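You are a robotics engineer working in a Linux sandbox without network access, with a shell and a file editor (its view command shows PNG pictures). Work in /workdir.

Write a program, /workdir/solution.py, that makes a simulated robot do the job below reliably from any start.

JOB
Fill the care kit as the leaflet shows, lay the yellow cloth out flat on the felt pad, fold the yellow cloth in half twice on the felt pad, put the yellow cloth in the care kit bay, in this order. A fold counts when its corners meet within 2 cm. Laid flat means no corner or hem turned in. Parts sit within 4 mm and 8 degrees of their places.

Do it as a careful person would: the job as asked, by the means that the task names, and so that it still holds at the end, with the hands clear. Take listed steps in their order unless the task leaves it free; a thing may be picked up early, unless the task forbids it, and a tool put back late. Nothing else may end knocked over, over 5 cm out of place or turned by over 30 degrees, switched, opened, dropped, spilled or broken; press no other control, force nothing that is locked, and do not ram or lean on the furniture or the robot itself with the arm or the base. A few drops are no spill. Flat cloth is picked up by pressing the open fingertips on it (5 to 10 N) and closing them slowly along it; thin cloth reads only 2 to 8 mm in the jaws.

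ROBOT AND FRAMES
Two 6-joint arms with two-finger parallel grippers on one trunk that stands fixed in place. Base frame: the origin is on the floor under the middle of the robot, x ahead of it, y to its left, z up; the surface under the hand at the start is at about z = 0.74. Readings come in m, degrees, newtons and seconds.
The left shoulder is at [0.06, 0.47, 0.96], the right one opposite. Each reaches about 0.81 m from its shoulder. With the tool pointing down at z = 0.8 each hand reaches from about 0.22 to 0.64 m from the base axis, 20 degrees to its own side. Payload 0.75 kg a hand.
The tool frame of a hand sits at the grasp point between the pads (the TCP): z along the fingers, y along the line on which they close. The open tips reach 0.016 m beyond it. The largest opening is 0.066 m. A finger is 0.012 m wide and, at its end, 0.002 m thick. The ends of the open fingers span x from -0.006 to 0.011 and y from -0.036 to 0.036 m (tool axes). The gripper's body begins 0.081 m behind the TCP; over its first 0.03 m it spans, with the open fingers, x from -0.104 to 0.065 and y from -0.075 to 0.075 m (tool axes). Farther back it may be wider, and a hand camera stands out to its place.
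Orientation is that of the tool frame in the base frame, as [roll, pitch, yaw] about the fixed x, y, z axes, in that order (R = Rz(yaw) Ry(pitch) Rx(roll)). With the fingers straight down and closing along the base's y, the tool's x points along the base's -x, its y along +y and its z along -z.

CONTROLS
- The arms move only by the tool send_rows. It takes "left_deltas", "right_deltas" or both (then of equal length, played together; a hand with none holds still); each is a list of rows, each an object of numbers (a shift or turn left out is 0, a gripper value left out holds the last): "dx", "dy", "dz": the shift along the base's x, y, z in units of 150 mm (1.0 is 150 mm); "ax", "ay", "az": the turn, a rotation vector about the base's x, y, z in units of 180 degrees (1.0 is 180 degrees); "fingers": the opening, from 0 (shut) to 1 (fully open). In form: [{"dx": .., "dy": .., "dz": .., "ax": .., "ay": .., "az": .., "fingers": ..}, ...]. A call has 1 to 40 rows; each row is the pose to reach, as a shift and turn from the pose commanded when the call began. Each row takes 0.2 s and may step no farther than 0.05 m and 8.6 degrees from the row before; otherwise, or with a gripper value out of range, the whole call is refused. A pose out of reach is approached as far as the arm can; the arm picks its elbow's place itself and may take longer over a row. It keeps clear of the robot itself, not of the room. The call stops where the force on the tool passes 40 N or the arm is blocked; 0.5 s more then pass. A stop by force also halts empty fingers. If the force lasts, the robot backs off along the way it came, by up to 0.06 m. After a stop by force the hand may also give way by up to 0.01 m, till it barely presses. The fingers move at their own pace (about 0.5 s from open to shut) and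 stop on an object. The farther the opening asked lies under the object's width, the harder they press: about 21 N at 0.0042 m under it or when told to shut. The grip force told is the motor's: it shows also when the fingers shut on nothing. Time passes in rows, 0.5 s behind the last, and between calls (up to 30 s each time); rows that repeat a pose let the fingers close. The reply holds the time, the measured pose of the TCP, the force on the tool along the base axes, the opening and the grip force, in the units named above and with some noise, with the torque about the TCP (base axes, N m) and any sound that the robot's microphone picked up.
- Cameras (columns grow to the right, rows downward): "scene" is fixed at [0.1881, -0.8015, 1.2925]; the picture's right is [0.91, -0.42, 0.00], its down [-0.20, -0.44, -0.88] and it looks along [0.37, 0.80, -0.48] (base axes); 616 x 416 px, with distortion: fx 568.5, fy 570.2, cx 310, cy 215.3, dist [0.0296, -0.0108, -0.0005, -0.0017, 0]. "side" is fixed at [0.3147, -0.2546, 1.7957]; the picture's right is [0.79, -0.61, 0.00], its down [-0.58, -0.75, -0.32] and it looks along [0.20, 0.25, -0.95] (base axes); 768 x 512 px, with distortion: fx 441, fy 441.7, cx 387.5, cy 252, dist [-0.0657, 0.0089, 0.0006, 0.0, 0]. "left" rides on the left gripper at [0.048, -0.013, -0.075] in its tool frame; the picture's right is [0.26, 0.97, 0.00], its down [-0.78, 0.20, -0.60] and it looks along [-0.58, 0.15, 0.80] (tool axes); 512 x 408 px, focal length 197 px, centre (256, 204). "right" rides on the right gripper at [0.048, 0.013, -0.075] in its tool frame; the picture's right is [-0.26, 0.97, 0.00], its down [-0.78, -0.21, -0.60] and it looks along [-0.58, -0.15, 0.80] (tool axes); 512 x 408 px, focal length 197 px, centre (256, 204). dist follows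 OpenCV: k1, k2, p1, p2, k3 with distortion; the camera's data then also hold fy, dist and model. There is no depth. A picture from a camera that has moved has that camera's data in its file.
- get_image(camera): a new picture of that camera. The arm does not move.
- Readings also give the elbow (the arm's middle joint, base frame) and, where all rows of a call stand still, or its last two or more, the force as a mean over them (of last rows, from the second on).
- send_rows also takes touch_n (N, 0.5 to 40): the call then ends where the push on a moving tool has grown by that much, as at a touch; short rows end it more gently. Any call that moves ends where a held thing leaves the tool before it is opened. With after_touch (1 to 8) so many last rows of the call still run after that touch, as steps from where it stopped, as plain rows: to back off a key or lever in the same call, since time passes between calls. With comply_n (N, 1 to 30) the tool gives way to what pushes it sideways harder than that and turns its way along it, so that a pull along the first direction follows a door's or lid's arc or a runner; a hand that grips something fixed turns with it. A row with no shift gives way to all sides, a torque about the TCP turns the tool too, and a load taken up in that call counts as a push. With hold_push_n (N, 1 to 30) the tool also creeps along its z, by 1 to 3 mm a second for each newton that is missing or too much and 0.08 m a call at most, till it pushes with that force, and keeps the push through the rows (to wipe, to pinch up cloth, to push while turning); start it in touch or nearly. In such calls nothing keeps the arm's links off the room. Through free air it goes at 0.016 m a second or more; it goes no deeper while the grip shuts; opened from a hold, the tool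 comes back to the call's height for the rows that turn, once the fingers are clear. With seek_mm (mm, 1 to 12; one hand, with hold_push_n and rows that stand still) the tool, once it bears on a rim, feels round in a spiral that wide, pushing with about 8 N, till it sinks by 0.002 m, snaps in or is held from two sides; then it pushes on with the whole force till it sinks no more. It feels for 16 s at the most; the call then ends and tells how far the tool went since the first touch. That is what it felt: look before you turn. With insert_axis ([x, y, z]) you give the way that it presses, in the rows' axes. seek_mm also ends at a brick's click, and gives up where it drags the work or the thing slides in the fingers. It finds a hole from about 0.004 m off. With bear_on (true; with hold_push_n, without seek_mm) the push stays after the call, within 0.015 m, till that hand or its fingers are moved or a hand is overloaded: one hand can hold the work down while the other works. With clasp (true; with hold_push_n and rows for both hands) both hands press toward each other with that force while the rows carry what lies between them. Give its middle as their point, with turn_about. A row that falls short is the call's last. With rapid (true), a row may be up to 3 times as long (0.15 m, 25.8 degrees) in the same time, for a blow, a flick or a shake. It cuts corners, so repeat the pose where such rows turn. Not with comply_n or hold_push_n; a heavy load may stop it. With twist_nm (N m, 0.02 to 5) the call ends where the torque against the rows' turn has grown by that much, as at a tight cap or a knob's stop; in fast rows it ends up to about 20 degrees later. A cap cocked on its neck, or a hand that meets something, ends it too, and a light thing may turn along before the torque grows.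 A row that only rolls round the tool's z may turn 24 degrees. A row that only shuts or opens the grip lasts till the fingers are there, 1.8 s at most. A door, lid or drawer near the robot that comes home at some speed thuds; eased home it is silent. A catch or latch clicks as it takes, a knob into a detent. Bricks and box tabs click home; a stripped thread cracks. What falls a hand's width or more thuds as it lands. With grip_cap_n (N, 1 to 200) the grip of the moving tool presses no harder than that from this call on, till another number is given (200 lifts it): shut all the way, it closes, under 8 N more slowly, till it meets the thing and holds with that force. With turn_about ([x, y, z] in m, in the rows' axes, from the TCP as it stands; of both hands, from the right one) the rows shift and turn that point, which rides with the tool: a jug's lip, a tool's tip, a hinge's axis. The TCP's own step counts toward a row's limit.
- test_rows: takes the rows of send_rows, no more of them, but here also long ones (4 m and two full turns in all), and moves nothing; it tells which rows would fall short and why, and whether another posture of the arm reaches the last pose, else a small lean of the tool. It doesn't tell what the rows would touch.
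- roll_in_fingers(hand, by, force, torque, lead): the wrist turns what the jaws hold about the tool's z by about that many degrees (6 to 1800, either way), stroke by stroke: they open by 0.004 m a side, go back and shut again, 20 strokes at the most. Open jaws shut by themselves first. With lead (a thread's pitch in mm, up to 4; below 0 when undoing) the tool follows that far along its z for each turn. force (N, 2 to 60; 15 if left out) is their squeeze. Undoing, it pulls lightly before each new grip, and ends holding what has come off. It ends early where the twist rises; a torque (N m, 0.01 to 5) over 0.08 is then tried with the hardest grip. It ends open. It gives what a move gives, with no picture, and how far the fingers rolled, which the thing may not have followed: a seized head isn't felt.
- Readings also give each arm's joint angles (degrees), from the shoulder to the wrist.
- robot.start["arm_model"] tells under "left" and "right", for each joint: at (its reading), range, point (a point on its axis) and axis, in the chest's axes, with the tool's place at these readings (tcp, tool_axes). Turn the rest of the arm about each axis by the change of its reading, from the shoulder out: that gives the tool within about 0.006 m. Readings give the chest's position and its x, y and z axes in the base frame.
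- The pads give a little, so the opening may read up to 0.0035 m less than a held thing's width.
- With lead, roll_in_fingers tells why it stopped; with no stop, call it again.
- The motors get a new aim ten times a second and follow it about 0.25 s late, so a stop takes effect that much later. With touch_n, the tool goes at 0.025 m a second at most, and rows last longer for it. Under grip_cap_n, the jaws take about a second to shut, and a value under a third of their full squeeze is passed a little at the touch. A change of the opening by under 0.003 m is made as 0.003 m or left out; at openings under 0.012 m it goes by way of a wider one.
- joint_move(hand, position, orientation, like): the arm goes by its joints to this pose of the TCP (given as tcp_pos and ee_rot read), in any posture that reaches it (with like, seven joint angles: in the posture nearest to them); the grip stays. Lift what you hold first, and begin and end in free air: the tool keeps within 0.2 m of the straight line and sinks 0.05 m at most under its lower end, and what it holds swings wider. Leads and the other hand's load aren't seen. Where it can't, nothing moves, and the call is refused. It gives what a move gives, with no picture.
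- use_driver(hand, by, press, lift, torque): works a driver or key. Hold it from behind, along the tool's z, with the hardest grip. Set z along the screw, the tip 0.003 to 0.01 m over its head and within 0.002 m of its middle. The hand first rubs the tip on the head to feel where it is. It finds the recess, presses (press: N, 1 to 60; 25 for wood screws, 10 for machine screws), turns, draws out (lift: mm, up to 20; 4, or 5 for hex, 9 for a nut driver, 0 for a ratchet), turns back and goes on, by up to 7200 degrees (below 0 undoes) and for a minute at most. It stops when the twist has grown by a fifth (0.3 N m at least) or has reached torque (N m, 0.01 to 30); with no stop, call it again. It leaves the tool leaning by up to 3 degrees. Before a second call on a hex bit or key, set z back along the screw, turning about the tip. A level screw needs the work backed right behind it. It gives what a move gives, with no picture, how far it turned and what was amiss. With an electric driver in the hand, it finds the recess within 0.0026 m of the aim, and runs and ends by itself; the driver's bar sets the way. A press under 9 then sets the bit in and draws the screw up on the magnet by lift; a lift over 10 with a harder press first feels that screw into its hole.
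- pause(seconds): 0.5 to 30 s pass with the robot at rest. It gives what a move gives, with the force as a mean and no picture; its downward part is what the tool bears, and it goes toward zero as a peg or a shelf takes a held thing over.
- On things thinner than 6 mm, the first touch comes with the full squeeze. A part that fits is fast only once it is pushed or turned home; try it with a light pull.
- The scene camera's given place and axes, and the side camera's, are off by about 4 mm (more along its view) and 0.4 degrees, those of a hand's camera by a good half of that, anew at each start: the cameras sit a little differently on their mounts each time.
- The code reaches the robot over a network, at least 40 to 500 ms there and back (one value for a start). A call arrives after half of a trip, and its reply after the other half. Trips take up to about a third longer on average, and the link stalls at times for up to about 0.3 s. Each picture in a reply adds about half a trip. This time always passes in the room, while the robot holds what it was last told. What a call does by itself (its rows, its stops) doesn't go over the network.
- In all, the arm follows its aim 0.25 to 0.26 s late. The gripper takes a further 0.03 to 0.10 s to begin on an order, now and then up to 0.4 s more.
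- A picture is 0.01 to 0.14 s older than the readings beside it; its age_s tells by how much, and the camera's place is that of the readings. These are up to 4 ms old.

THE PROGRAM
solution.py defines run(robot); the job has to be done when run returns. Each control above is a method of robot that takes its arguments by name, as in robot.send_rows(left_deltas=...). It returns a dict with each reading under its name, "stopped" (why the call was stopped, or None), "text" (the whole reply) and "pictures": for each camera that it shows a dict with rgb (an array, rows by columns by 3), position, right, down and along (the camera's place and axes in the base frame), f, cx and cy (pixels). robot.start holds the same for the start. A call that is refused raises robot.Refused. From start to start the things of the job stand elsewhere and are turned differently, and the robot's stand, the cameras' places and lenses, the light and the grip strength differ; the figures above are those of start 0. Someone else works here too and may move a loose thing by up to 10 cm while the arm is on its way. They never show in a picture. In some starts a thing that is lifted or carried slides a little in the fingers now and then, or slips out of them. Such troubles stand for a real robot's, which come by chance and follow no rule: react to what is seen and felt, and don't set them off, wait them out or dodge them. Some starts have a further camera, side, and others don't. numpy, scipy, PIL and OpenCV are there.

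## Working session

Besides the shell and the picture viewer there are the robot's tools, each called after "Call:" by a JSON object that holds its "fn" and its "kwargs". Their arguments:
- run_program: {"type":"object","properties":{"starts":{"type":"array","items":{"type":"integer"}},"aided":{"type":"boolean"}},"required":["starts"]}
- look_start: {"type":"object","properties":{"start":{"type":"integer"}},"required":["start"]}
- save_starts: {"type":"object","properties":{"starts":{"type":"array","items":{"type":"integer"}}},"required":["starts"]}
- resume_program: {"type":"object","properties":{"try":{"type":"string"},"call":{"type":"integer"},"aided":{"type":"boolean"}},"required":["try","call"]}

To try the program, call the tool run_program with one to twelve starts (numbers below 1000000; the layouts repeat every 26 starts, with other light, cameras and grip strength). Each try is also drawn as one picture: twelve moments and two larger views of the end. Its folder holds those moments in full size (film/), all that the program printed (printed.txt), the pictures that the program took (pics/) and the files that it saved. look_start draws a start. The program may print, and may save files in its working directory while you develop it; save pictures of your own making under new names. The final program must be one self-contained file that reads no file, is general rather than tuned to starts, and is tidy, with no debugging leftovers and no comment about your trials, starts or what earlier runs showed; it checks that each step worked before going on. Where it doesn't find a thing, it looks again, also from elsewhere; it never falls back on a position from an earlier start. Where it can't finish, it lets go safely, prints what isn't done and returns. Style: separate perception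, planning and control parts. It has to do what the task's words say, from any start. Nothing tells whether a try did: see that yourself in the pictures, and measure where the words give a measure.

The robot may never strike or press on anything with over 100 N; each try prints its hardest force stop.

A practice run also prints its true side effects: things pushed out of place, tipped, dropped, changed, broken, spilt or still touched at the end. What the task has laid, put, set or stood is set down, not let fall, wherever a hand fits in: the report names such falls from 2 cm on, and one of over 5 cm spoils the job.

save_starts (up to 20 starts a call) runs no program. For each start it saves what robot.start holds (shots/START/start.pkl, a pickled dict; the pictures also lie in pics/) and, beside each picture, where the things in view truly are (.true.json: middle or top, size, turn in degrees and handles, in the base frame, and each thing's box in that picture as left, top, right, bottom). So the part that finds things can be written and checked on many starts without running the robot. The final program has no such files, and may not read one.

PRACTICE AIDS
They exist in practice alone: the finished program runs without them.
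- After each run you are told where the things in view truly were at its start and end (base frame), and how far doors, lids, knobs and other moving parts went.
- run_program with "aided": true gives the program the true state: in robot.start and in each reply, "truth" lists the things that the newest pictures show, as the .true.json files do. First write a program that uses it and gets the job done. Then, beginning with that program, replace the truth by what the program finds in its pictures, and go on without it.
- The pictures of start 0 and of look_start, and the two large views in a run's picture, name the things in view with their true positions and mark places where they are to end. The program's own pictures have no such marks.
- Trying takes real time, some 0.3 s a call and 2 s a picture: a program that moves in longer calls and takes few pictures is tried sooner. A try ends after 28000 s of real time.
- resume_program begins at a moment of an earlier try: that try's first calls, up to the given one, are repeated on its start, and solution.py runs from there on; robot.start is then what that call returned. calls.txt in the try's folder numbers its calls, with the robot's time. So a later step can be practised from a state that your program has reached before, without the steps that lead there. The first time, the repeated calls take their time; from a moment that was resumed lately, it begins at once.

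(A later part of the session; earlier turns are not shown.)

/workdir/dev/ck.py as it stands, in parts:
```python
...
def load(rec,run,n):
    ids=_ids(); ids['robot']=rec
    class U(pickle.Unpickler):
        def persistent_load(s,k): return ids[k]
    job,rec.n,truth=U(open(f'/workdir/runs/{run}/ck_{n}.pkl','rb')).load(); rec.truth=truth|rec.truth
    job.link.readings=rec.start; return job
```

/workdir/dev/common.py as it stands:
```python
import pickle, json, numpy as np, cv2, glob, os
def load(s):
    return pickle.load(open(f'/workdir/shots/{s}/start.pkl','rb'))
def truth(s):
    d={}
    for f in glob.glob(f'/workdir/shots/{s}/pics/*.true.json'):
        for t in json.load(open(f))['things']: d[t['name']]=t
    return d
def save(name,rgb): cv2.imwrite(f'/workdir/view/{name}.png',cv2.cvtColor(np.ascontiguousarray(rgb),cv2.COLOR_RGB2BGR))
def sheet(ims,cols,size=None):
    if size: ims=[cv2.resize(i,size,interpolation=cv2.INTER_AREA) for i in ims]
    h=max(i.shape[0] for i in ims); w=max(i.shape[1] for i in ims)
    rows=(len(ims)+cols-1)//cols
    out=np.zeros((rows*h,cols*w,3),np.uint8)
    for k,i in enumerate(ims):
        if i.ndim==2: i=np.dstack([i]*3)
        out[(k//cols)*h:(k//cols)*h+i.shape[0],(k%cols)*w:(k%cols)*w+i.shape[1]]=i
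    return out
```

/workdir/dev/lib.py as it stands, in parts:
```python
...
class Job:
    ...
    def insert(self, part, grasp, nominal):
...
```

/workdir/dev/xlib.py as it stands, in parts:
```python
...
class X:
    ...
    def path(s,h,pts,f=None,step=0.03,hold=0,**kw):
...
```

View /workdir/view/a.png

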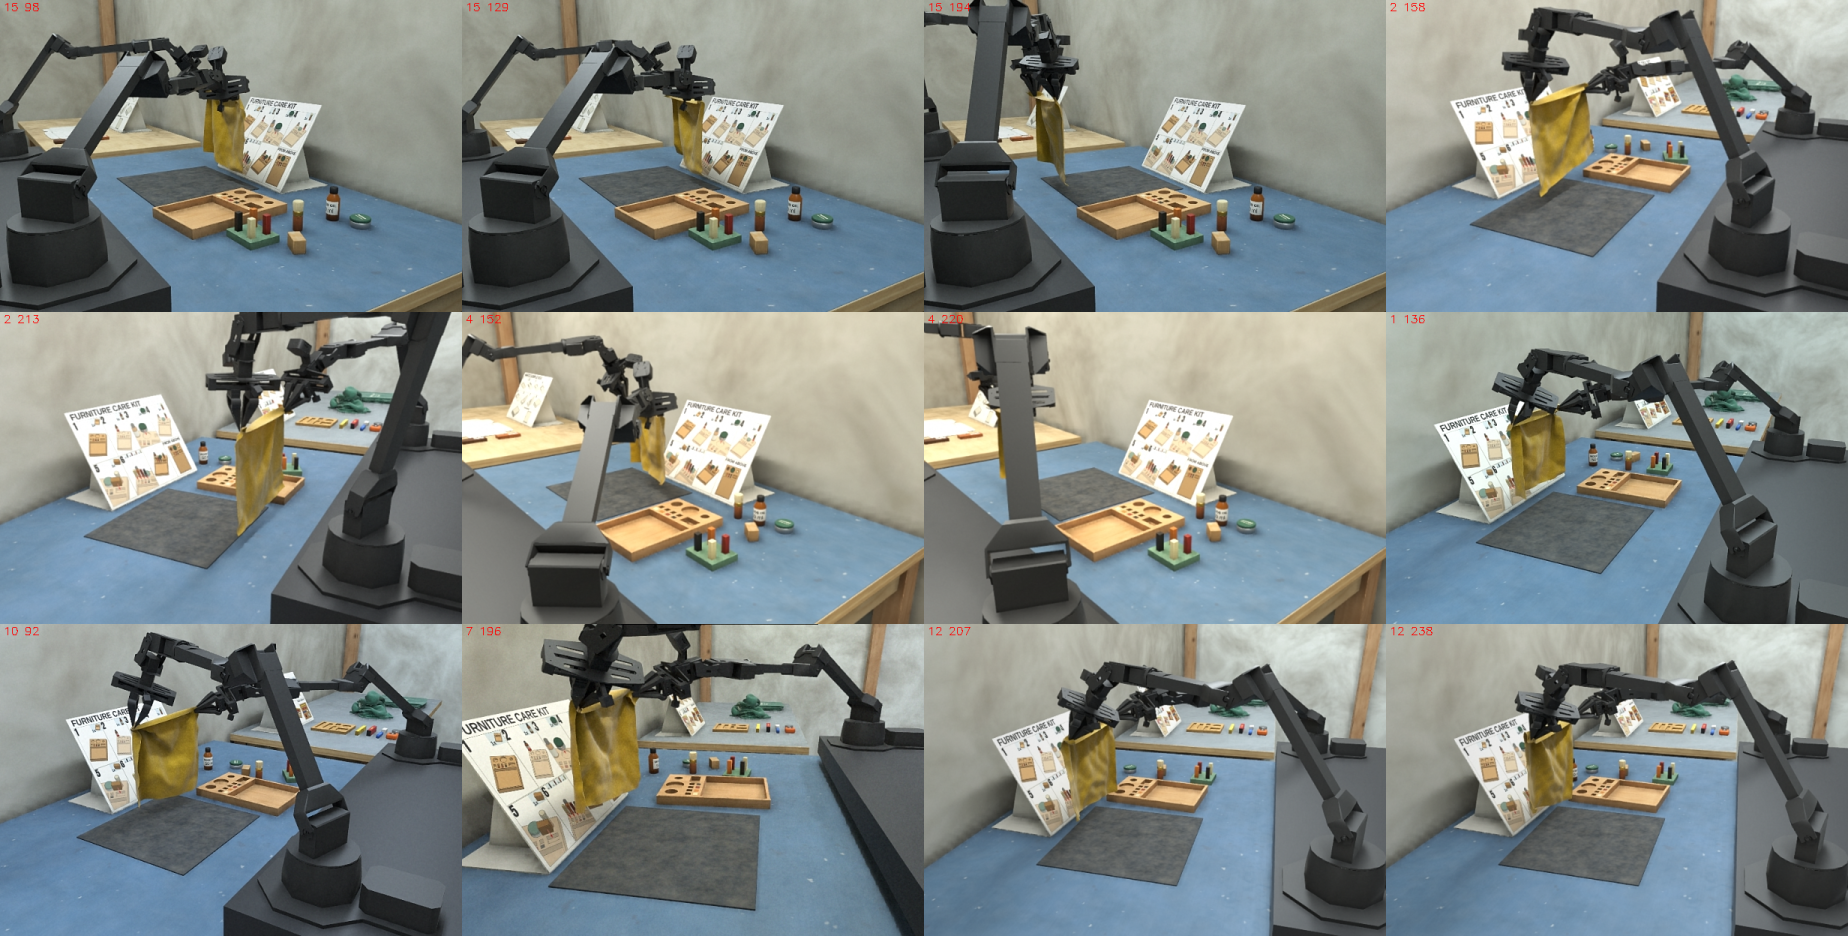

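```bash
cd /workdir; python - <<'E'
import json,glob
t=json.load(open(glob.glob('shots/0/pics/*scene.true.json')[0]))
for x in (t if isinstance(t,list) else t.get('things',t)):
    s=json.dumps(x)
    if 'cloth' in s[:60] or 'pad' in s[:60] or 'bay' in s[:60]: print(s[:900])
E
for s in 2 11 12 14 8 6; do echo == $s; grep -B4 "out of reach" runs/096_start$s/log.txt | cut -c1-170 | grep -v stretch| head -12; done; cat dev/rec.py dev/ck.py
```

```text
{"name": "yellow cloth", "centre": [0.54, 0.24, 0.763], "corners": [[0.48, 0.21, 0.769], [0.56, 0.159, 0.744], [0.612, 0.332, 0.748], [0.536, 0.326, 0.748]], "top_z": 0.796, "own_corners": [[0.505, 0.229, 0.744], [0.56, 0.159, 0.744], [0.48, 0.21, 0.769], [0.612, 0.332, 0.748]], "lies_open": 0.2, "box": [234, 161, 286, 207]}
{"name": "felt pad", "top": [0.555, 0.215, 0.743], "size": [0.37, 0.35], "yaw": -90.0}
{"name": "care kit bay", "top": [0.448, -0.107, 0.746], "size": [0.174, 0.174], "yaw": -95.0}
== 2
  span 0.171
lane [0.362 0.082 0.743] 45 0.5
   reg right pad r0 sup 0.69 n 78 chi 9.6
MISHAP the cloth is out of reach
--
  span 0.24
lane [0.362 0.071 0.743] 46 0.7
   reg right pad r0 sup 0.77 n 61 chi 1.3
MISHAP the cloth is out of reach
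== 11
  span 0.21
lane [0.377 0.062 0.743] 45 0.0
   reg right pad r0 sup 0.72 n 56 chi 0.5
MISHAP the cloth is out of reach
== 12
  span 0.181
lane [0.369 0.067 0.743] 44 0.0
   reg right tray r0 sup 0.78 n 60 chi 1.7
   reg right pad r0 sup 0.79 n 120 chi 12.6
MISHAP the cloth is out of reach
== 14
  pinch left None [30, -56, -4] [-1.0, -2.0, 1.0] gap 0.0013
[81] t=135 catch_lowest
  choose 2.2 [[61.0, 43.0, 46.0, -51.0, 26.0, 53.0]]
  catch [ 0.021  0.025 -0.252] [21. 16.  7.] [43, 42, 12]
MISHAP a pose on the way is out of reach
--
  span 0.239
lane [0.361 0.069 0.743] 45 0.8
MISHAP the cloth is out of reach
--
  span 0.186
lane [0.361 0.079 0.743] 45 0.6
== 8
  span 0.209
lane [0.354 0.075 0.743] 44 0.6
MISHAP the cloth is out of reach
--
  caught 0.0018 [-15, 41, -15]
[144] t=248 take_apex
lane [0.336 0.235 0.743] -1 0.0
MISHAP a pose on the way is out of reach
[146] t=251 put_down
lane [0.336 0.235 0.743] -1 0.0
MISHAP2 a pose on the way is out of reach
== 6
  span 0.213
lane [0.33  0.138 0.743] 0 0.0
MISHAP the cloth is out of reach
--
[143] t=300 catch_lowest
  choose 4.7 [[58.0, 59.0, 30.0, -72.0, 21.0, 73.0]]
  catch [ 0.085  0.037 -0.289] [-12. -31.   8.] [1, 41, 17]
  caught 0.0 [-11, -2, 22]
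MISHAP the cloth is out of reach
"""recording wrapper round the robot (development only)"""
import pickle,time,numpy as np
MODEL=pickle.load(open('/workdir/shots/0/start.pkl','rb'))['arm_model']
class Rec:
    def __init__(s,robot):
        s._r=robot; s.Refused=robot.Refused; s.start=robot.start; s.log=[]; s.n=0; s.truth={}; s.last={k:v for k,v in robot.start.items() if k!='pictures'}; s.t0=time.time(); s.tag=''
        s._t(robot.start)
    def _t(s,r):
        for t in r.get('truth') or []: s.truth[t['name']]=t
    def __getattr__(s,name):
        f=getattr(s._r,name)
        def g(**kw):
            s.n+=1; r=f(**kw); s._t(r)
            if name=='get_image':
                c=kw['camera']; s.log.append(dict(cam=c,pic=r['pictures'][c],read=s.last,truth=dict(s.truth),tag=s.tag,n=s.n))
            else: s.last={k:v for k,v in r.items() if k not in('pictures','truth')}
            return r
        return g
    def done(s,**extra):
        pickle.dump(dict(start=s.start,log=s.log,**extra),open('log.pkl','wb')); print('real',round(time.time()-s.t0),'sim',s.last['clock'],'calls',s.n,'pics',len(s.log))
"""checkpoints of a Job for resume_program (development only)"""
import pickle,glob,lib
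def _ids():
    d={'shape:'+n:s for n,s in lib.SHAPES.items()}; d.update({'part:'+p.name:p for p in lib.PARTS}); return d
def save(job,rec,tag='',quiet=True):
    back={id(v):k for k,v in _ids().items()}; back[id(rec)]='robot'
    rec.pause(seconds=0.5)
    class P(pickle.Pickler):
        def persistent_id(s,o): return back.get(id(o))
    keep=job.link.readings; job.link.readings=None
    P(open(f'ck_{rec.n}.pkl','wb')).dump((job,rec.n,rec.truth)); job.link.readings=keep
    lib.LOG('ck',rec.n)
def load(rec,run,n):
    ids=_ids(); ids['robot']=rec
    class U(pickle.Unpickler):
        def persistent_load(s,k): return ids[k]
    job,rec.n,truth=U(open(f'/workdir/runs/{run}/ck_{n}.pkl','rb')).load(); rec.truth=truth|rec.truth
    job.link.readings=rec.start; return job
```

```bash
cd /workdir; cat dev/src/d_planning.py; sed -n 1,140p dev/src/c_perception.py
```

```text
# ======================================================================================
# Planning: clearances, grasps and places to look from
# ======================================================================================

CLEAR_HEIGHT = TABLE + 0.115      # over everything on the table but the leaflet


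def _wireframe(corners, spacing):
    """Points on all lines between corners."""
    points = [np.linspace(a, b, int(np.linalg.norm(b - a) / spacing) + 2) for a, b in itertools.combinations(corners, 2)]
    points = np.vstack(points)
    return points[np.unique(np.round(points / spacing), axis=0, return_index=True)[1]]


FINGER_POINTS = np.vstack([FINGER[0], _wireframe(FINGER[0], 0.005), _wireframe(FINGER[1][:6], 0.012)])
BODY_POINTS = np.vstack([_wireframe(np.array(list(itertools.product(*box.T))), 0.022) for box in GRIPPER]
                        + [list(itertools.product(*box.T)) for box in GRIPPER])


def finger_points(gap):
    return np.vstack([(FINGER_POINTS + [0, gap / 2, 0]) * [1, side, 1] for side in (1, -1)])


class Limb:
    """An arm where it stands, as a thing for the other one to keep clear of."""

    def __init__(self, hand):
        _, joints, _, _ = hand.kin.chain(hand.posture)
        self.balls = np.vstack([hand.pose.apply(BALLS[:, :3]), np.linspace(joints[2], joints[3], 8)])
        self.radii = np.r_[BALLS[:, 3], np.full(8, FOREARM_RADIUS)] + 0.01
        self.middle, self.extent = joints[3], 0.35

    def distance(self, points):
        return (np.linalg.norm(points[..., None, :] - self.balls, axis=-1) - self.radii).min(-1)


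def room(points, things):
    """How far points are from the table and the things."""
    free = points[..., 2] - TABLE
    for thing in things:
        near = np.linalg.norm(points - thing.middle, axis=-1) < thing.extent + 0.07
        free[near] = np.minimum(free[near], thing.distance(points[near]))
    return np.minimum(free, 0.07)


def clearance(kin, postures, gap, things, target=None):
    """For each posture, how far the arm keeps from the things. The fingers may be close to the target."""
    _, joints, R, tcp = kin.chain(postures)
    around = [*things, target] if target else things
    fingers = room(finger_points(gap) @ R.swapaxes(-1, -2) + tcp[:, None], things).min(1)
    body = room(BODY_POINTS @ R.swapaxes(-1, -2) + tcp[:, None], around).min(1)
    forearm = room(np.linspace(joints[:, 2], joints[:, 3], 8, axis=1), around).min(1) - FOREARM_RADIUS
    return np.min([fingers, body - 0.004, forearm], axis=0)


def lowest(pose, gap=OPENING, held=None):
    """The height of the lowest point of the gripper and of a thing that it holds."""
    points = [finger_points(gap), BODY_POINTS] + ([held.pose.apply(held.shape.corners)] if held else [])
    return pose.apply(np.vstack(points))[:, 2].min()


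def aloft(pose, held=None):
    """The pose raised till the hand can travel over everything."""
    return pose.raised(max(0.0, CLEAR_HEIGHT - lowest(pose, held=held)))


def workable(kin, R, p):
    """For many poses: the handier posture, and how awkward it is (infinite where there is none)."""
    options, span = kin.postures(R, p)
    strain = (np.abs(options[..., 3]) / (70 * DEG)) ** 2 + (np.abs(options[..., 5]) / (140 * DEG)) ** 4
    strain += np.maximum(0, 30 - np.abs(options[..., 4]) / DEG) / 10
    strain += (np.maximum(0, span - 0.57)[..., None] / 0.016) ** 2
    strain[~kin.within_limits(options) | (span > kin.REACH)[..., None] | (np.abs(options[..., 4]) < 10 * DEG)] = np.inf
    choice = np.argmin(strain, axis=-1)
    rows = np.arange(len(choice))
    return options[rows, choice], strain[rows, choice]


@dataclass
class Grasp:
    """A way to hold a part. Grasps of the same `hold` sit alike on the part, but for its symmetry."""

    arm: object
    hold: tuple
    tool: Pose
    posture: np.ndarray
    width: float
    gap: float
    cost: float


def grasps(arm, part, pose, things, spares):
    """All ways in which an arm can hold a part at a pose, the fingers open beyond it by one of the spares."""
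    azimuths = range(0, 360, 10 if part.shape.round else 90)
    ways = np.array(list(itertools.product(azimuths, range(0, 91, 5), part.grips)))
    R = pose.R @ tool_rotation(ways[:, 0] * DEG, ways[:, 1] * DEG)
    p = pose.apply(UP * ways[:, 2:]) - R @ PADS
    postures, costs = workable(arm.kin, R, p)
    raised, raised_costs = workable(arm.kin, R, p + UP * 0.08)
    costs += (np.maximum(0, np.abs(ways[:, 1] - 15) - 8) / 24) ** 2 + 20 * (ways[:, 2] - part.grips[0])
    usable = np.isfinite(costs + raised_costs) & (np.abs(raised - postures).max(1) < 50 * DEG) & (np.abs(R[:, 2, 1]) < 0.2)
    widths = np.round([part.width(azimuth * DEG, height) for azimuth, _, height in ways], 4)
    found = []
    for width in set(widths[usable]):
        left = np.flatnonzero(usable & (widths == width))
        for rank, spare in enumerate(spares):
            gap = min(width + spare, OPENING)
            free = clearance(arm.kin, postures[left], gap, things, Thing(part.shape, pose)) if len(left) else np.zeros(0)
            fits = free > (0.0012 if spare == spares[-1] else 0.003)
            for i, space in zip(left[fits], free[fits]):
                facing = round(ways[i, 0] % (part.symmetry / DEG)) if part.symmetry else 0
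                cost = costs[i] + max(0, 0.010 - space) / 0.006 + rank + 15 * width
                found.append(Grasp(arm, (arm.hand, facing, *ways[i, 1:]), Pose(R[i], p[i]), postures[i], width, gap, cost))
            left = left[~fits]
    return found


def pair_up(picks, places):
    """The cheapest pick and place that hold the part in the same way, as (cost, pick, place), or None."""
    picks, places = ({grasp.hold: grasp for grasp in sorted(options, key=lambda grasp: -grasp.cost)}
                     for options in (picks, places))
    pairs = [(picks[hold].cost + places[hold].cost, picks[hold], places[hold]) for hold in picks.keys() & places.keys()]
    return min(pairs, key=lambda pair: pair[0], default=None)


PICK_SPARE, PLACE_SPARE = (0.022, 0.010), (0.014, 0.005)


def plan_carry(arms, part, start, goal, things):
    """The next carry of a part toward its goal, as (pick, place, the pose that it is set down in).

    Where no one grasp does for both ends, the part is first stood on a free spot of the table."""
    picks = [grasp for arm in arms for grasp in grasps(arm, part, start, things, PICK_SPARE)]
    places = [grasp for arm in arms for grasp in grasps(arm, part, goal, things, PLACE_SPARE)]
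    if not picks or not places:
        return None
    direct = pair_up(picks, places)
    if direct and direct[0] < 16:
        return direct[1], direct[2], goal
    plans = [(direct[0] - 6, direct[1], direct[2], goal)] if direct else []
    first, second = (min(options, key=lambda grasp: grasp.cost).arm for options in (picks, places))
    spots = np.array(list(itertools.product(np.arange(0.30, 0.68, 0.02), np.arange(-0.46, 0.46, 0.02), [TABLE + 0.002])))
    space = np.min([thing.distance(spots) for thing in things], axis=0) - part.shape.radius
    stretch = np.max([np.linalg.norm(spots - arm.kin.shoulder, axis=1) for arm in (first, second)], axis=0)
    merit = np.where(space > 0.015, np.minimum(space, 0.07) - np.maximum(stretch, 0.55), -np.inf)
    for _ in range(4):
        spot = spots[np.argmax(merit)]
        merit[np.linalg.norm(spots - spot, axis=1) < 0.05] = -np.inf
        for yaw in np.arange(0, max(part.symmetry, 0.1), 22.5 * DEG):
            relay = upright(spot[0], spot[1], TABLE, yaw)
            there = pair_up(picks, grasps(first, part, relay, things, PICK_SPARE))
            onward = there and pair_up(grasps(second, part, relay, things, PICK_SPARE), places)
            if onward:
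                plans.append((there[0] + onward[0], there[1], there[2], relay))
    return min(plans, key=lambda plan: plan[0])[1:] if plans else None


def hover_pose(kin, grasp, things):
    """Where to wait before a grasp: over it, and drawn back as far as lets the camera see the part."""
    for back in (0.04, 0.03, 0.02, 0.01):
        pose = grasp.tool.shifted(UP * (0.03 + 0.04 - back) - back * grasp.tool.R[:, 2])
        posture = kin.inverse(pose, grasp.posture)
        if posture is not None and clearance(kin, posture[None], grasp.gap, things)[0] > 0.006:
            return pose
    return grasp.tool.raised(0.06)


def viewpoint(arm, target, distance, turn=0.0, lean=5 * DEG, things=()):
    """A posture, near the wished one, whose camera sees a target over the fingers."""
    outward = target - arm.kin.shoulder
    ways = np.array(list(itertools.product(np.arange(-120, 121, 10) * DEG, np.arange(-20, 71, 5) * DEG,
                                           distance * np.array([0.8, 0.9, 1, 1.15, 1.3, 1.6, 2]))))
    R = tool_rotation(np.arctan2(outward[1], outward[0]) + ways[:, 0], ways[:, 1])
    sight = arm.mount.R @ unit([0, -0.45, 1])
    p = target - R @ arm.mount.p - (R @ sight) * ways[:, 2:]
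    postures, costs = workable(arm.kin, R, p)
    costs = 0.3 * costs + ((ways[:, 0] - turn) / 0.4) ** 2 + ((ways[:, 1] - lean) / 0.25) ** 2
    costs += (np.log(ways[:, 2] / distance) / 0.15) ** 2
    for i in np.argsort(costs)[:np.isfinite(costs).sum()]:
        if lowest(Pose(R[i], p[i])) > CLEAR_HEIGHT and clearance(arm.kin, postures[i:i + 1], OPENING, things)[0] > 0.025:
            return postures[i]
    return None


def route(kin, start, end, things, held=None):
    """The postures to swing through so that the arm, and what it holds, stay clear of the things."""
    def free(a, b):
        postures = np.linspace(a, b, int(np.abs(b - a).max() / (4 * DEG)) + 3)
        space = clearance(kin, postures, OPENING, things)
        if held:
            _, _, R, tcp = kin.chain(postures)
            load = held.pose.apply(held.shape.corners[::3]) @ R.swapaxes(-1, -2) + tcp[:, None]
            space = np.minimum(space, room(load, things).min(1))
        return space.min() - min(0.015, space[0] - 0.002, space[-1] - 0.002)

    if free(start, end) >= 0:
        return [end]
    lifts = itertools.product(np.arange(0, 31, 6) * DEG, np.arange(-20, 21, 10) * DEG)
    vias = [(start + end) / 2 + [0, -shoulder, elbow, 0, 0, 0] for shoulder, elbow in lifts]
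    vias = [via for via in vias if kin.within_limits(via) and via[2] > kin.crook + 15 * DEG]
    return [max(vias, key=lambda via: min(0, free(start, via), free(via, end))), end]


# ======================================================================================
# Perception: pictures, and the fitting of shapes to their colours and edges
# ======================================================================================

RANDOM = np.random.default_rng(0)
ODD_COLOUR = 0.05      # the density of colours that no material explains


def camera_pose(picture):
    axes = np.array([picture["right"], picture["down"], picture["along"]]).T
    return Pose(Rotation.from_matrix(axes).as_matrix(), np.array(picture["position"], float))


def sample(image, pixels):
    """An image's values at fractional pixels of any shape; zero outside it."""
    flat = pixels.reshape(-1, 2).astype(np.float32)
    padded = np.vstack([flat, np.zeros((-len(flat) % 1000, 2), np.float32)]).reshape(-1, 1000, 2)
    values = cv2.remap(image, padded, None, cv2.INTER_LINEAR)
    return values.reshape(padded.size // 2, -1)[:len(flat)].reshape(pixels.shape[:-1] + image.shape[2:])


def table_gain(rgb):
    """How much brighter than TABLE_COLOUR the table shows in a picture, by channel."""
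    colours = rgb[::2, ::2].reshape(-1, 3).astype(float)
    blue = colours[(colours[:, 2] > 1.22 * colours[:, 0]) & (colours[:, 1] > colours[:, 0]) & (colours[:, 2] > 80)]
    return np.median(blue, axis=0) / TABLE_COLOUR if len(blue) > 500 else np.ones(3)


class View:
    """A picture with the camera's pose, in colours that are evened out by the gain."""

    def __init__(self, picture, pose, gain):
        self.pose = pose
        self.focal = np.array([picture["f"], picture.get("fy", picture["f"])])
        self.centre = np.array([picture["cx"], picture["cy"]]) - 0.5
        rgb = np.ascontiguousarray(picture["rgb"])
        if "dist" in picture:
            matrix = np.vstack([np.c_[np.diag(self.focal), self.centre], UP])
            rgb = cv2.undistort(rgb, matrix, np.array(picture["dist"], float))
        self.rgb = (rgb / gain).astype(np.float32)
        self.clear = np.zeros(rgb.shape[:2], np.float32)
        self.clear[2:-2, 2:-2] = 1
        self._likelihoods = {}
        self.expect([])

    def project(self, points):
        return self.project_local(self.pose.local(points))

    def project_local(self, points):
        return points[..., :2] / np.maximum(points[..., 2:], 0.004) * self.focal + self.centre

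    def rays(self, pixels):
        flat = (np.asarray(pixels) - self.centre) / self.focal
        return np.concatenate([flat, np.ones_like(flat[..., :1])], -1) @ self.pose.R.T

    def on_level(self, pixels, height):
        rays = self.rays(pixels)
        return self.pose.p + rays * (height - self.pose.p[2]) / np.minimum(rays[..., 2:], -1e-3)

    def paint(self, image, points, value, margin=0):
        """Fills the picture of the convex hull of points."""
        local = self.pose.local(points)
        ahead, behind = local[local[:, 2] > 0.004], local[local[:, 2] <= 0.004]
        if len(ahead):
            a, b = ahead[:, None], behind[None]
            crossings = (a + (b - a) * (a[..., 2:] - 0.004) / (a[..., 2:] - b[..., 2:])).reshape(-1, 3)
            pixels = self.project_local(np.vstack([ahead, crossings]))
            hull = cv2.convexHull(np.round(pixels).astype(np.int32))
            cv2.fillConvexPoly(image, hull, value)
            if margin:
                cv2.polylines(image, [hull], True, value, 2 * margin)

    def hide_fingers(self, tool, gap):
        for piece, side in itertools.product(FINGER, (1, -1)):
            self.paint(self.clear, tool.apply((piece + [0, gap / 2, 0]) * [1, side, 1]), 0, margin=2)

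    def hide_arm(self, hand):
        _, joints, _, _ = hand.kin.chain(hand.posture)
        cube = np.array(list(itertools.product((-1, 1), repeat=3)))
        for ends in (joints[1:3], joints[2:4]):
            self.paint(self.clear, (ends[:, None] + 1.3 * FOREARM_RADIUS * cube).reshape(-1, 3), 0)
        for box in GRIPPER:
            self.paint(self.clear, hand.pose.apply(box.mean(0) + cube * (np.ptp(box, axis=0) / 2 + 0.01)), 0)
        self.hide_fingers(hand.pose, hand.gap)

    def yellowness(self):
        return (self.rgb[..., 1] - self.rgb[..., 2]) / (self.rgb[..., 1] + 60)

    def likelihood(self, material):
        if material not in self._likelihoods:
            logs = np.log(cv2.GaussianBlur(self.rgb, (0, 0), 0.6) + 8)
            tone = np.dstack([logs[..., 0] - logs[..., 1], logs[..., 2] - logs[..., 1], np.log(self.rgb.mean(2) + 8)])
            mean, spread = np.array(MATERIALS[material], np.float32)
            misfit = (((tone - mean) / spread) ** 2).sum(2)
            self._likelihoods[material] = (1 + misfit / 7) ** -5 / (14 * spread.prod()) + np.float32(ODD_COLOUR)
        return self._likelihoods[material]

    def expect(self, grounds, covers=()):
        """Tells what lies behind a thing that is looked for, and what may stand before it."""
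        self.grounds, self.covers = list(grounds), list(covers)
        self._evidence = {}

    def table_top(self):
        """The pixels within the outline of the bare table."""
        bare = cv2.morphologyEx((self.likelihood("table") > 40).astype(np.uint8), cv2.MORPH_OPEN, np.ones((7, 7)))
        _, labels, stats, centres = cv2.connectedComponentsWithStats(bare)
        spots = self.on_level(centres, TABLE)[:, :2]
        inside = np.all((spots > WORK_AREA[0]) & (spots < WORK_AREA[1]), axis=1)
        keep = (stats[:, cv2.CC_STAT_AREA] > 300) & inside
        keep[1 + np.argmax(np.r_[stats[1:, cv2.CC_STAT_AREA], -1]):][:1] = True
        pixels, top = cv2.findNonZero(bare * keep[labels]), np.zeros_like(self.clear)
        return top if pixels is None else cv2.fillConvexPoly(top, cv2.convexHull(pixels), 1)

    def evidence(self, material):
        """By pixel, how much better a material explains the colour than what is expected there."""
        if "ground" not in self._evidence:
            ground, known = self.likelihood("table"), self.table_top()
            for thing in self.grounds:
                area = np.zeros_like(known)
                self.paint(area, thing.pose.apply(thing.shape.corners), 1, margin=1)
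                ground = np.where(area > 0, np.maximum(ground, self.likelihood(thing.shape.solids[0].material)), ground)
                known = np.maximum(known, area)
            for thing in self.covers:
                self.paint(known, thing.pose.apply(thing.shape.corners), 0)
            self.known, self._evidence["ground"] = known * self.clear, ground
        if material not in self._evidence:
            odds = np.log(self.likelihood(material) / self._evidence["ground"])
            self._evidence[material] = np.dstack([np.clip(odds, -3, 5) * self.known, self.known])
        return self._evidence[material]

    def sees(self, points, things):
        """Which points are neither behind the fingers nor behind one of the things."""
        seen = (sample(self.clear, self.project(points)) > 0.99) & (self.pose.local(points)[:, 2] > 0.02)
        rays, lengths = unit(self.pose.p - points), np.linalg.norm(self.pose.p - points, axis=1)
        for thing in things:
            nearest = ((thing.middle - points) * rays).sum(1)
            near = seen & (np.linalg.norm(points + nearest[:, None] * rays - thing.middle, axis=1) < thing.shape.extent)
            ends = np.clip(nearest[near, None] + [-thing.shape.extent, thing.shape.extent], 0.003, lengths[near, None])
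```

```bash
cd /workdir; cat dev/o_tri.py; python dev/o_tri.py 096 take_neighbour 8 235
```

```text
"""SHOW pictures of a batch by tag: o_tri.py run tag,tag cols size"""
import sys; from common import *
ims=[]; size=int(sys.argv[4])
for r in sorted(glob.glob(f'/workdir/runs/{sys.argv[1]}*')):
    L=pickle.load(open(r+'/log.pkl','rb'))['log']; tags={e['n']:e['tag'] for e in L}; last=None
    for f in sorted(glob.glob(r+'/show_*.png')):
        n=int(f[-8:-4])
        if tags.get(n) in sys.argv[2].split(','):
            im=cv2.imread(f)[...,::-1].copy(); cv2.putText(im,r.split('start')[1]+':'+str(n),(2,292),0,.7,(255,255,255),2); ims.append(cv2.resize(im,(size,size),interpolation=cv2.INTER_AREA))
print(len(ims)); save('a',sheet(ims,int(sys.argv[3])))
24
```

View /workdir/view/a.png

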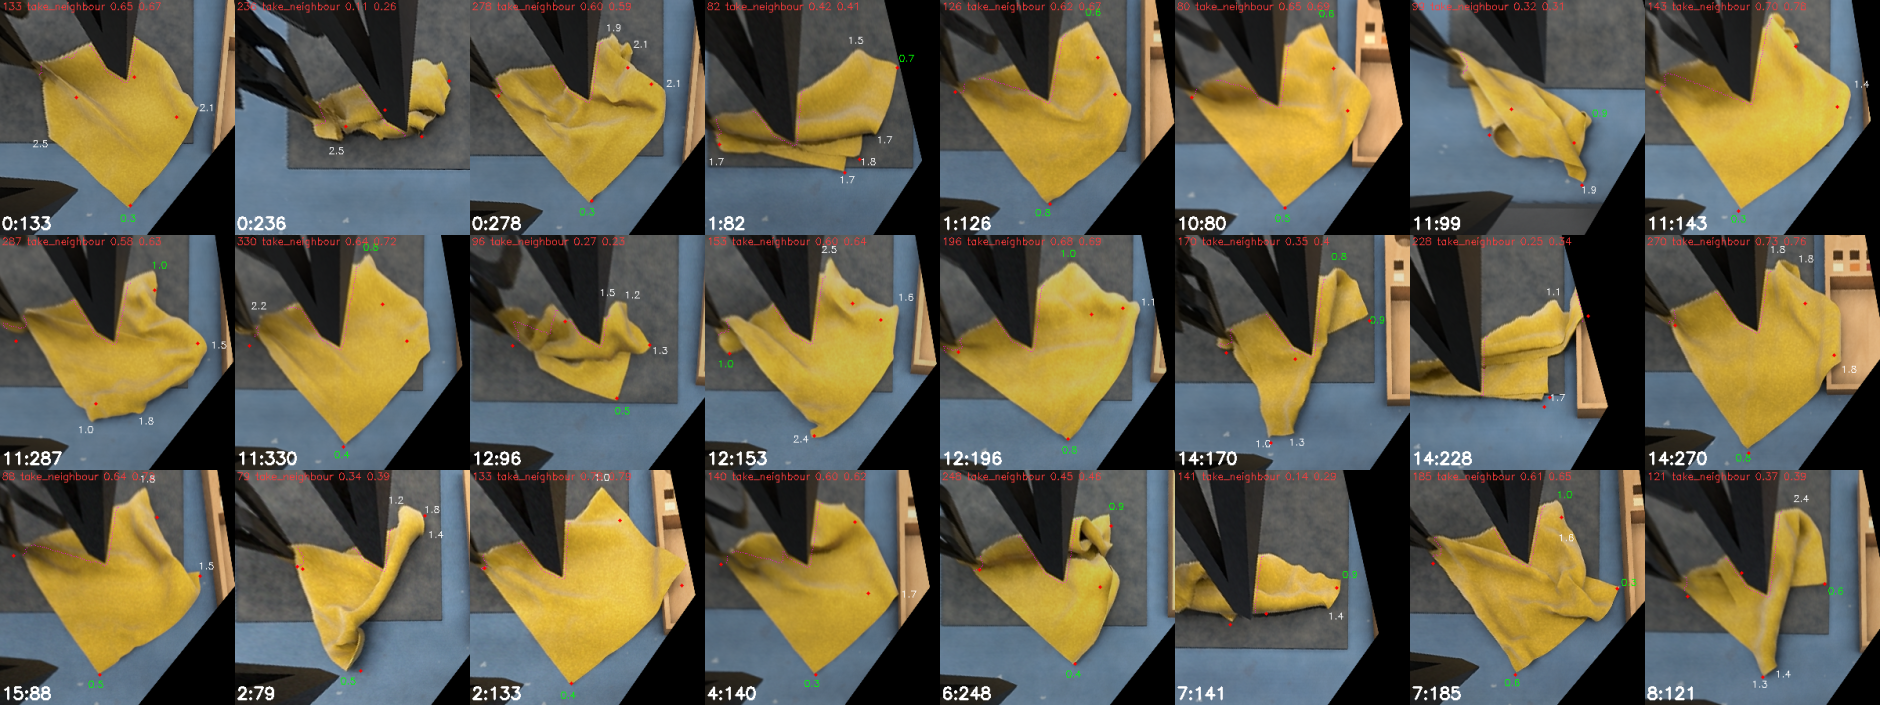

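```bash
cd /workdir; for s in 14 1 6 8 11 7 15; do echo == $s; grep -E "catch|caught|MISHAP" runs/096_start$s/log.txt | cut -c1-120 | head -14; done; grep -h "left the tool" runs/096_start0/log.txt | head -2; sed -n 140,330p dev/src/c_perception.py
```

```text
== 14
[36] t=52 catch_lowest
  catch [-0.009 -0.028 -0.231] [0. 1. 0.] [-6, 12, 57]
  caught 0.0 [-32, 9, 53]
  catch [-0.007 -0.034 -0.225] [-0. -0.  0.] [-3, -59, -21]
  caught 0.0003 [18, -59, -18]
  catch [ 0.013 -0.012 -0.236] [-1. -2. -0.] [20, -38, -32]
  caught 0.0 [-21, 24, 41]
MISHAP no corner is caught
[81] t=135 catch_lowest
  catch [ 0.021  0.025 -0.252] [21. 16.  7.] [43, 42, 12]
MISHAP a pose on the way is out of reach
[105] t=182 catch_lowest
MISHAP refused: it found no way there; nothing moved
[128] t=228 catch_lowest
== 1
[36] t=49 catch_lowest
  catch [ 0.041  0.006 -0.254] [ -8. -20.   2.] [11, 28, 25]
  caught 0.0015 [-28, -2, 14]
[82] t=128 catch_lowest
  catch [ 0.031 -0.027 -0.285] [-13. -18.  33.] [7, 5, 22]
  caught 0.0019 [-3, 2, 52]
[198] t=333 catch_lowest
MISHAP the cloth is out of reach
[221] t=381 catch_lowest
  catch [ 0.048  0.045 -0.214] [ 1. -0. -0.] [11, -2, 28]
MISHAP a pose on the way is out of reach
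[245] t=431 catch_lowest
  catch [ 0.006  0.005 -0.273] [-0.  0. -0.] [-16, -14, 40]
  caught 0.0019 [-13, -19, 39]
== 6
[37] t=63 catch_lowest
  catch [-0.002  0.023 -0.229] [ -2. -19.   3.] [40, -6, -31]
  caught 0.0075 [-19, 9, 49]
MISHAP stopped in row 4 (right hand): the held thing left the tool; the commanded pose is now the measured one
[67] t=131 catch_lowest
  catch [ 0.023  0.045 -0.274] [-1. -6.  1.] [-20, 47, 53]
  caught 0.0 [-17, 38, 44]
  catch [ 0.061  0.069 -0.288] [-14. -25.   9.] [20, 61, 38]
  caught 0.0 [-17, 13, 35]
MISHAP no corner is caught
[109] t=224 catch_lowest
  catch [ 0.03   0.014 -0.197] [ -6. -33.  -0.] [40, 25, 0]
  caught 0.0025 [-4, 2, -6]
MISHAP the cloth is out of reach
== 8
[38] t=57 catch_lowest
  catch [-0.018 -0.03  -0.252] [0. 0. 0.] [-16, 1, 41]
  caught 0.0 [-23, 5, 40]
  catch [-0.019 -0.041 -0.237] [ 0.  1. -0.] [-16, -4, 54]
  caught 0.0 [-24, -7, 51]
MISHAP refused: it found no way there; nothing moved
[78] t=128 catch_lowest
  catch [-0.011  0.06  -0.25 ] [-35. -86.  23.] [47, 43, 62]
  caught 0.0014 [-66, 14, -18]
MISHAP the cloth is out of reach
[135] t=232 catch_lowest
  catch [ 0.023  0.082 -0.258] [ -5. -21.   4.] [-15, 52, 55]
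  caught 0.0018 [-15, 41, -15]
MISHAP a pose on the way is out of reach
== 11
[36] t=52 catch_lowest
  catch [ 0.005 -0.032 -0.213] [-0. -1. -0.] [-21, -2, 61]
  caught 0.0 [-32, -15, 54]
  catch [-0.003 -0.035 -0.215] [ 3.  5. -0.] [-13, -3, 61]
  caught 0.0008 [-17, 2, 59]
[99] t=173 catch_lowest
  catch [-0.057  0.016 -0.214] [-5. -9.  1.] [7, -12, 27]
  caught 0.0018 [4, 2, 29]
MISHAP the cloth is out of reach
[245] t=440 catch_lowest
  catch [-0.021 -0.048 -0.272] [ 4.  4. 13.] [2, 10, 22]
  caught 0.0016 [19, 14, 31]
[287] t=519 catch_lowest
  catch [-0.016 -0.063 -0.277] [2. 7. 1.] [-22, -6, 37]
== 7
[37] t=54 catch_lowest
  catch [ 0.033 -0.007 -0.262] [-2. -8.  1.] [0, 11, 33]
  caught 0.0 [2, -3, 29]
  catch [ 0.024  0.004 -0.244] [-1. -6.  1.] [-8, 19, 51]
  caught 0.0018 [-30, 7, 45]
MISHAP stopped in row 3 (right hand): the held thing left the tool; the commanded pose is now the measured one
[99] t=178 catch_lowest
  catch [-0.014  0.028 -0.265] [-15. -47.   8.] [26, 60, 13]
  caught 0.0015 [4, 10, 20]
[141] t=260 catch_lowest
  catch [ 0.036  0.028 -0.251] [-5. -6.  2.] [22, 10, 23]
  caught 0.0018 [14, 12, 22]
== 15
[44] t=71 catch_lowest
  catch [-0.05  -0.03  -0.236] [0. 6. 9.] [3, 12, 27]
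  caught 0.0019 [19, 11, 34]
MISHAP the lower corners don't lie open
  STOPPED stopped in row 3 (right hand): the held thing left the tool; the comma
MISHAP stopped in row 3 (right hand): the held thing left the tool; the commanded pose is now the measured one
            ends = np.clip(nearest[near, None] + [-thing.shape.extent, thing.shape.extent], 0.003, lengths[near, None])
            sight = points[near, None] + np.linspace(*ends.T, 24, axis=1)[..., None] * rays[near, None]
            seen[near] = thing.distance(sight).min(1, initial=1) > -0.0004
        return seen


def colour_match(view, shape, R, p, thin=1):
    """For many poses: the summed evidence for the shape, and the pixels that it was seen in."""
    total = np.zeros((len(p), 2))
    turned = (view.pose.R.T @ R).astype(np.float32).swapaxes(-1, -2)
    origin = view.pose.local(p).astype(np.float32)[:, None]
    for material, points, faces in shape.skin:
        local = points[::thin].astype(np.float32) @ turned + origin
        facing = -(local * (faces[::thin].astype(np.float32) @ turned)).sum(-1)
        area = np.maximum(facing, 0) / np.maximum(local[..., 2], 0.03) ** 3 * view.focal.prod() * thin
        total += np.einsum("ij,ijk->ik", area, sample(view.evidence(material), view.project_local(local)))
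    return total.T


def colour_score(views, shape, R, p, thin=1):
    """For many poses: the mean evidence in each view, summed. A view that shows little counts for less."""
    score = 0
    for view in views:
        evidence, pixels = colour_match(view, shape, R, p, thin)
        distance = np.linalg.norm(p + R[..., 2] * shape.height / 2 - view.pose.p, axis=-1)
        whole = view.focal.prod() * shape.radius * (shape.radius + shape.height) / np.maximum(distance, 0.05) ** 2
        score = score + evidence / (pixels + 0.3 * whole + 20)
    return score


def climb(score, pose, basis, rounds=10, count=200):
    """Cross-entropy search for the nudge of a pose, within about `basis`, that scores best."""
    size = basis.shape[1]
    mean, spread = np.zeros(size), np.eye(size)
    for turn in range(rounds):
        draws = RANDOM.multivariate_normal(mean, spread, count)
        steps = draws @ basis.T
        scores = score(rot_exp(steps[:, :3]) @ pose.R, pose.p + steps[:, 3:], turn / rounds)
        best = draws[np.argsort(-scores * (1 - 0.002 * np.sign(scores) * (draws ** 2).sum(1)))[:count // 8]]
        mean, spread = best.mean(0), 0.75 * np.cov(best.T) + 0.25 * spread
    return mean


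def fit_colours(views, thing, basis, thin=3):
    best = climb(lambda R, p, _: sum(colour_match(view, thing.shape, R, p, thin)[0] for view in views), thing.pose, basis)
    return Thing(thing.shape, thing.pose.nudged(basis @ best))


def colour_support(views, thing):
    """The mean evidence for a thing, and the number of pixels that it rests on."""
    evidence, pixels = sum(colour_match(view, thing.shape, thing.pose.R[None], thing.pose.p[None])[:, 0] for view in views)
    return evidence / (pixels + 20), pixels


def edge_frames(view, points, along):
    """The pixels of edge points given in the camera's frame, and the edges' left normals there."""
    pixels = view.project_local(points)
    tangents = unit(view.project_local(points + 1e-3 * along) - pixels)
    return pixels, np.stack([tangents[..., 1], -tangents[..., 0]], -1)


def colour_rise(change, contrast):
    signed = np.any(contrast != 0, axis=-1)
    return np.where(signed, (change * contrast).sum(-1), np.linalg.norm(change, axis=-1) / 1.5)


def find_edges(view, outline, pose, reach):
    """For each point, its pixel, its normal, how far along that the edge lies, and whether there is one."""
    local = view.pose.inverse() @ pose
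    pixels, normals = edge_frames(view, local.apply(outline.points), outline.along @ local.R.T)
    steps = np.arange(-reach - 1.25, reach + 1.3, 0.5)
    lines = pixels[:, None] + steps[:, None] * normals[:, None]
    aside = normals[:, None, ::-1] * [1, -1]
    profile = sum(sample(view.rgb, lines + k * aside) for k in (-1, 0, 1)) / 3
    rise = colour_rise(profile[:, 3:] - profile[:, :-3], outline.contrast[:, None])
    places = (steps[3:] + steps[:-3]) / 2
    peak = np.argmax(rise[:, 1:-1] * np.exp(-0.5 * (places[1:-1] / reach) ** 2), axis=1) + 1
    before, best, after = (rise[np.arange(len(peak)), peak + k] for k in (-1, 0, 1))
    offsets = places[peak] + 0.25 * (before - after) / np.minimum(before - 2 * best + after, -1e-6)
    return pixels, normals, offsets, (best > 7) & (best >= before) & (best >= after)


@dataclass
class Fit:
    pose: Pose
    step: np.ndarray          # in units of the basis
    doubt: np.ndarray         # its covariance
    support: float            # the share of the visible outline that lies on edges
    count: int


def fit_edges(view, outline, pose, basis, step=None, noise=1.0):
    """Nudges a pose within about `basis` till its outline lies on the picture's nearest edges."""
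    size = basis.shape[1]
    step = np.zeros(size) if step is None else step
    if len(outline.points) < 5:
        return Fit(pose, np.zeros(size), np.eye(size), 0.0, 0)
    for reach in (5, 3, 2, 2):
        moved = pose.nudged(basis @ step)
        pixels, normals, offsets, found = find_edges(view, outline, moved, reach)
        points = moved.apply(outline.points)
        depths = view.pose.local(points)[:, 2]
        slack = 0.7 + 0.00022 * view.focal[0] / depths
        gradient = np.c_[normals * view.focal, -(normals * (pixels - view.centre)).sum(1)] @ view.pose.R.T / depths[:, None]
        A = np.c_[np.cross(points - moved.p, gradient), gradient] @ basis
        change = np.zeros(size)
        for scale in reach * np.array([0.6, 0.4, 0.25, 0.25]):
            misses = (offsets - A @ change) / slack
            weights = found / (1 + (misses / scale) ** 2) / (noise * slack) ** 2
            doubt = np.linalg.inv(A.T * weights @ A + np.eye(size))
            change = doubt @ (A.T * weights @ offsets - step)
        step = step + change
    hits = found & (np.abs(offsets - A @ change) < slack)
    return Fit(pose.nudged(basis @ step), step, doubt, hits.mean(), hits.sum())


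def seek_edges(view, outline, pose, basis, blur=4.0):
    """A rough step toward the picture's edges, from too far off for `fit_edges`."""
    outline = outline.where(slice(None, None, 1 + len(outline.points) // 300))

    def score(R, p, progress):
        width = max(1.0, blur * (1 - progress))
        smooth = cv2.GaussianBlur(view.rgb, (0, 0), width)
        turned = (view.pose.R.T @ R).swapaxes(-1, -2)
        pixels, normals = edge_frames(view, outline.points @ turned + view.pose.local(p)[:, None], outline.along @ turned)
        change = sample(smooth, pixels + width * normals) - sample(smooth, pixels - width * normals)
        return (np.tanh(colour_rise(change, outline.contrast) / 25) * sample(view.clear, pixels)).sum(1)

    return climb(score, pose, basis, rounds=12, count=320)


def fit_outline(view, outline, pose, basis, noise=1.0):
    """Fits an outline to the nearest edges, or to farther ones where those suit it better."""
    fits = [fit_edges(view, outline, pose, basis, noise=noise)]
    if fits[0].support < 0.88 and len(outline.points) >= 5:
        fits.append(fit_edges(view, outline, pose, basis, seek_edges(view, outline, pose, basis), noise))
    return max(fits, key=lambda fit: fit.support - 0.004 * fit.step @ fit.step)


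def visible_outline(view, thing, others=()):
    """The part of a thing's outline that is in sight, thinned to a few pixels, and its share of the whole."""
    outline = thing.shape.outline(thing.pose.local(view.pose.p))
    cells = np.round(view.project(thing.pose.apply(outline.points)) / 4)
    outline = outline.where(np.unique(cells, axis=0, return_index=True)[1])
    seen = view.sees(thing.pose.apply(outline.points), [thing, *others])
    return outline.where(seen), seen.mean()


def search(views, shape, rests, turns, area=WORK_AREA):
    """The best pose of a shape on the table. `rests` are its ways to lie there, as poses over the origin."""
    spacing = float(np.clip(shape.radius / 2, 0.007, 0.03))
    places = np.stack(np.meshgrid(*[np.arange(a, b + spacing, spacing) for a, b in zip(*area)], [0]), -1).reshape(-1, 3)
    thin = max(1, sum(len(points) for _, points, _ in shape.skin) // 70) | 1
    candidates = []
    for rest, turn in itertools.product(rests, turns):
        pose = upright(0, 0, 0, turn) @ rest
        scores = colour_score(views, shape, pose.R[None], places + pose.p, thin)
        candidates.append((scores.max(), pose.shifted(places[np.argmax(scores)])))
    things = []
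    for _, pose in sorted(candidates, key=lambda candidate: -candidate[0])[:3]:
        basis = freedom(pose, [UP * 0.25], np.eye(3)[:2] * spacing, pivot=Thing(shape, pose).middle)
        things.append(fit_colours(views, Thing(shape, pose), basis))
    return max(things, key=lambda thing: colour_score(views, shape, thing.pose.R[None], thing.pose.p[None])[0])


class Calibration:
    """A Kalman filter over what is not known of the arms, and over the places of the tray and the pad.

    Each arm has constant joint offsets, play that changes with its posture, and its camera's seat."""

    SPREADS = {"offsets": np.array([1.5, 1.5, 2.0, 3.0, 3.0, 3.0]) * DEG,
               "play": np.array([0.08, 0.10, 0.12, 0.2, 0.2, 0.2]) * DEG,
               "seat": np.r_[np.full(3, 0.25 * DEG), np.full(3, 0.003)]}
    LOOSE = np.array([8 * DEG, 0.03, 0.03])

    def __init__(self, hands, landmarks):
        sizes = [((hand, kind), 6) for hand in hands for kind in self.SPREADS] + [(name, 3) for name in landmarks]
        ends = np.cumsum([size for _, size in sizes])
        self.at = {key: slice(end - size, end) for (key, size), end in zip(sizes, ends)}
        self.state = np.zeros(ends[-1])
        self.doubt = np.diag(np.concatenate([self.SPREADS.get(key[1], self.LOOSE) for key, _ in sizes]) ** 2)

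    def offsets(self, hand):
        return self.state[self.at[hand, "offsets"]] + self.state[self.at[hand, "play"]]

    def seat(self, hand):
        return self.state[self.at[hand, "seat"]]

    def landmark(self, name):
        yaw, x, y = self.state[self.at[name]]
        return upright(x, y, TABLE, yaw)
```

```bash
cd /workdir; python - <<'E'
import sys; sys.path.insert(0,'dev')
from common import *
ims=[]
for s,n0 in ((14,36),(8,38),(11,36),(6,67)):
    L=pickle.load(open(f'runs/096_start{s}/log.pkl','rb'))['log']
    for e in [e for e in L if e['n']>n0][:3]:
        im=e['pic']['rgb'].copy(); p=e['pic']
        rgb=im.astype(float); y=(rgb[...,1]-rgb[...,2])/(rgb[...,1]+60)
        cv2.putText(im,f"{s} {e['n']}",(4,14),0,.5,(255,0,0),1); ims.append(cv2.resize(im[:300,56:456],(320,240),interpolation=cv2.INTER_AREA))
save('a',sheet(ims,6))
E
```

```text
(no output)
```

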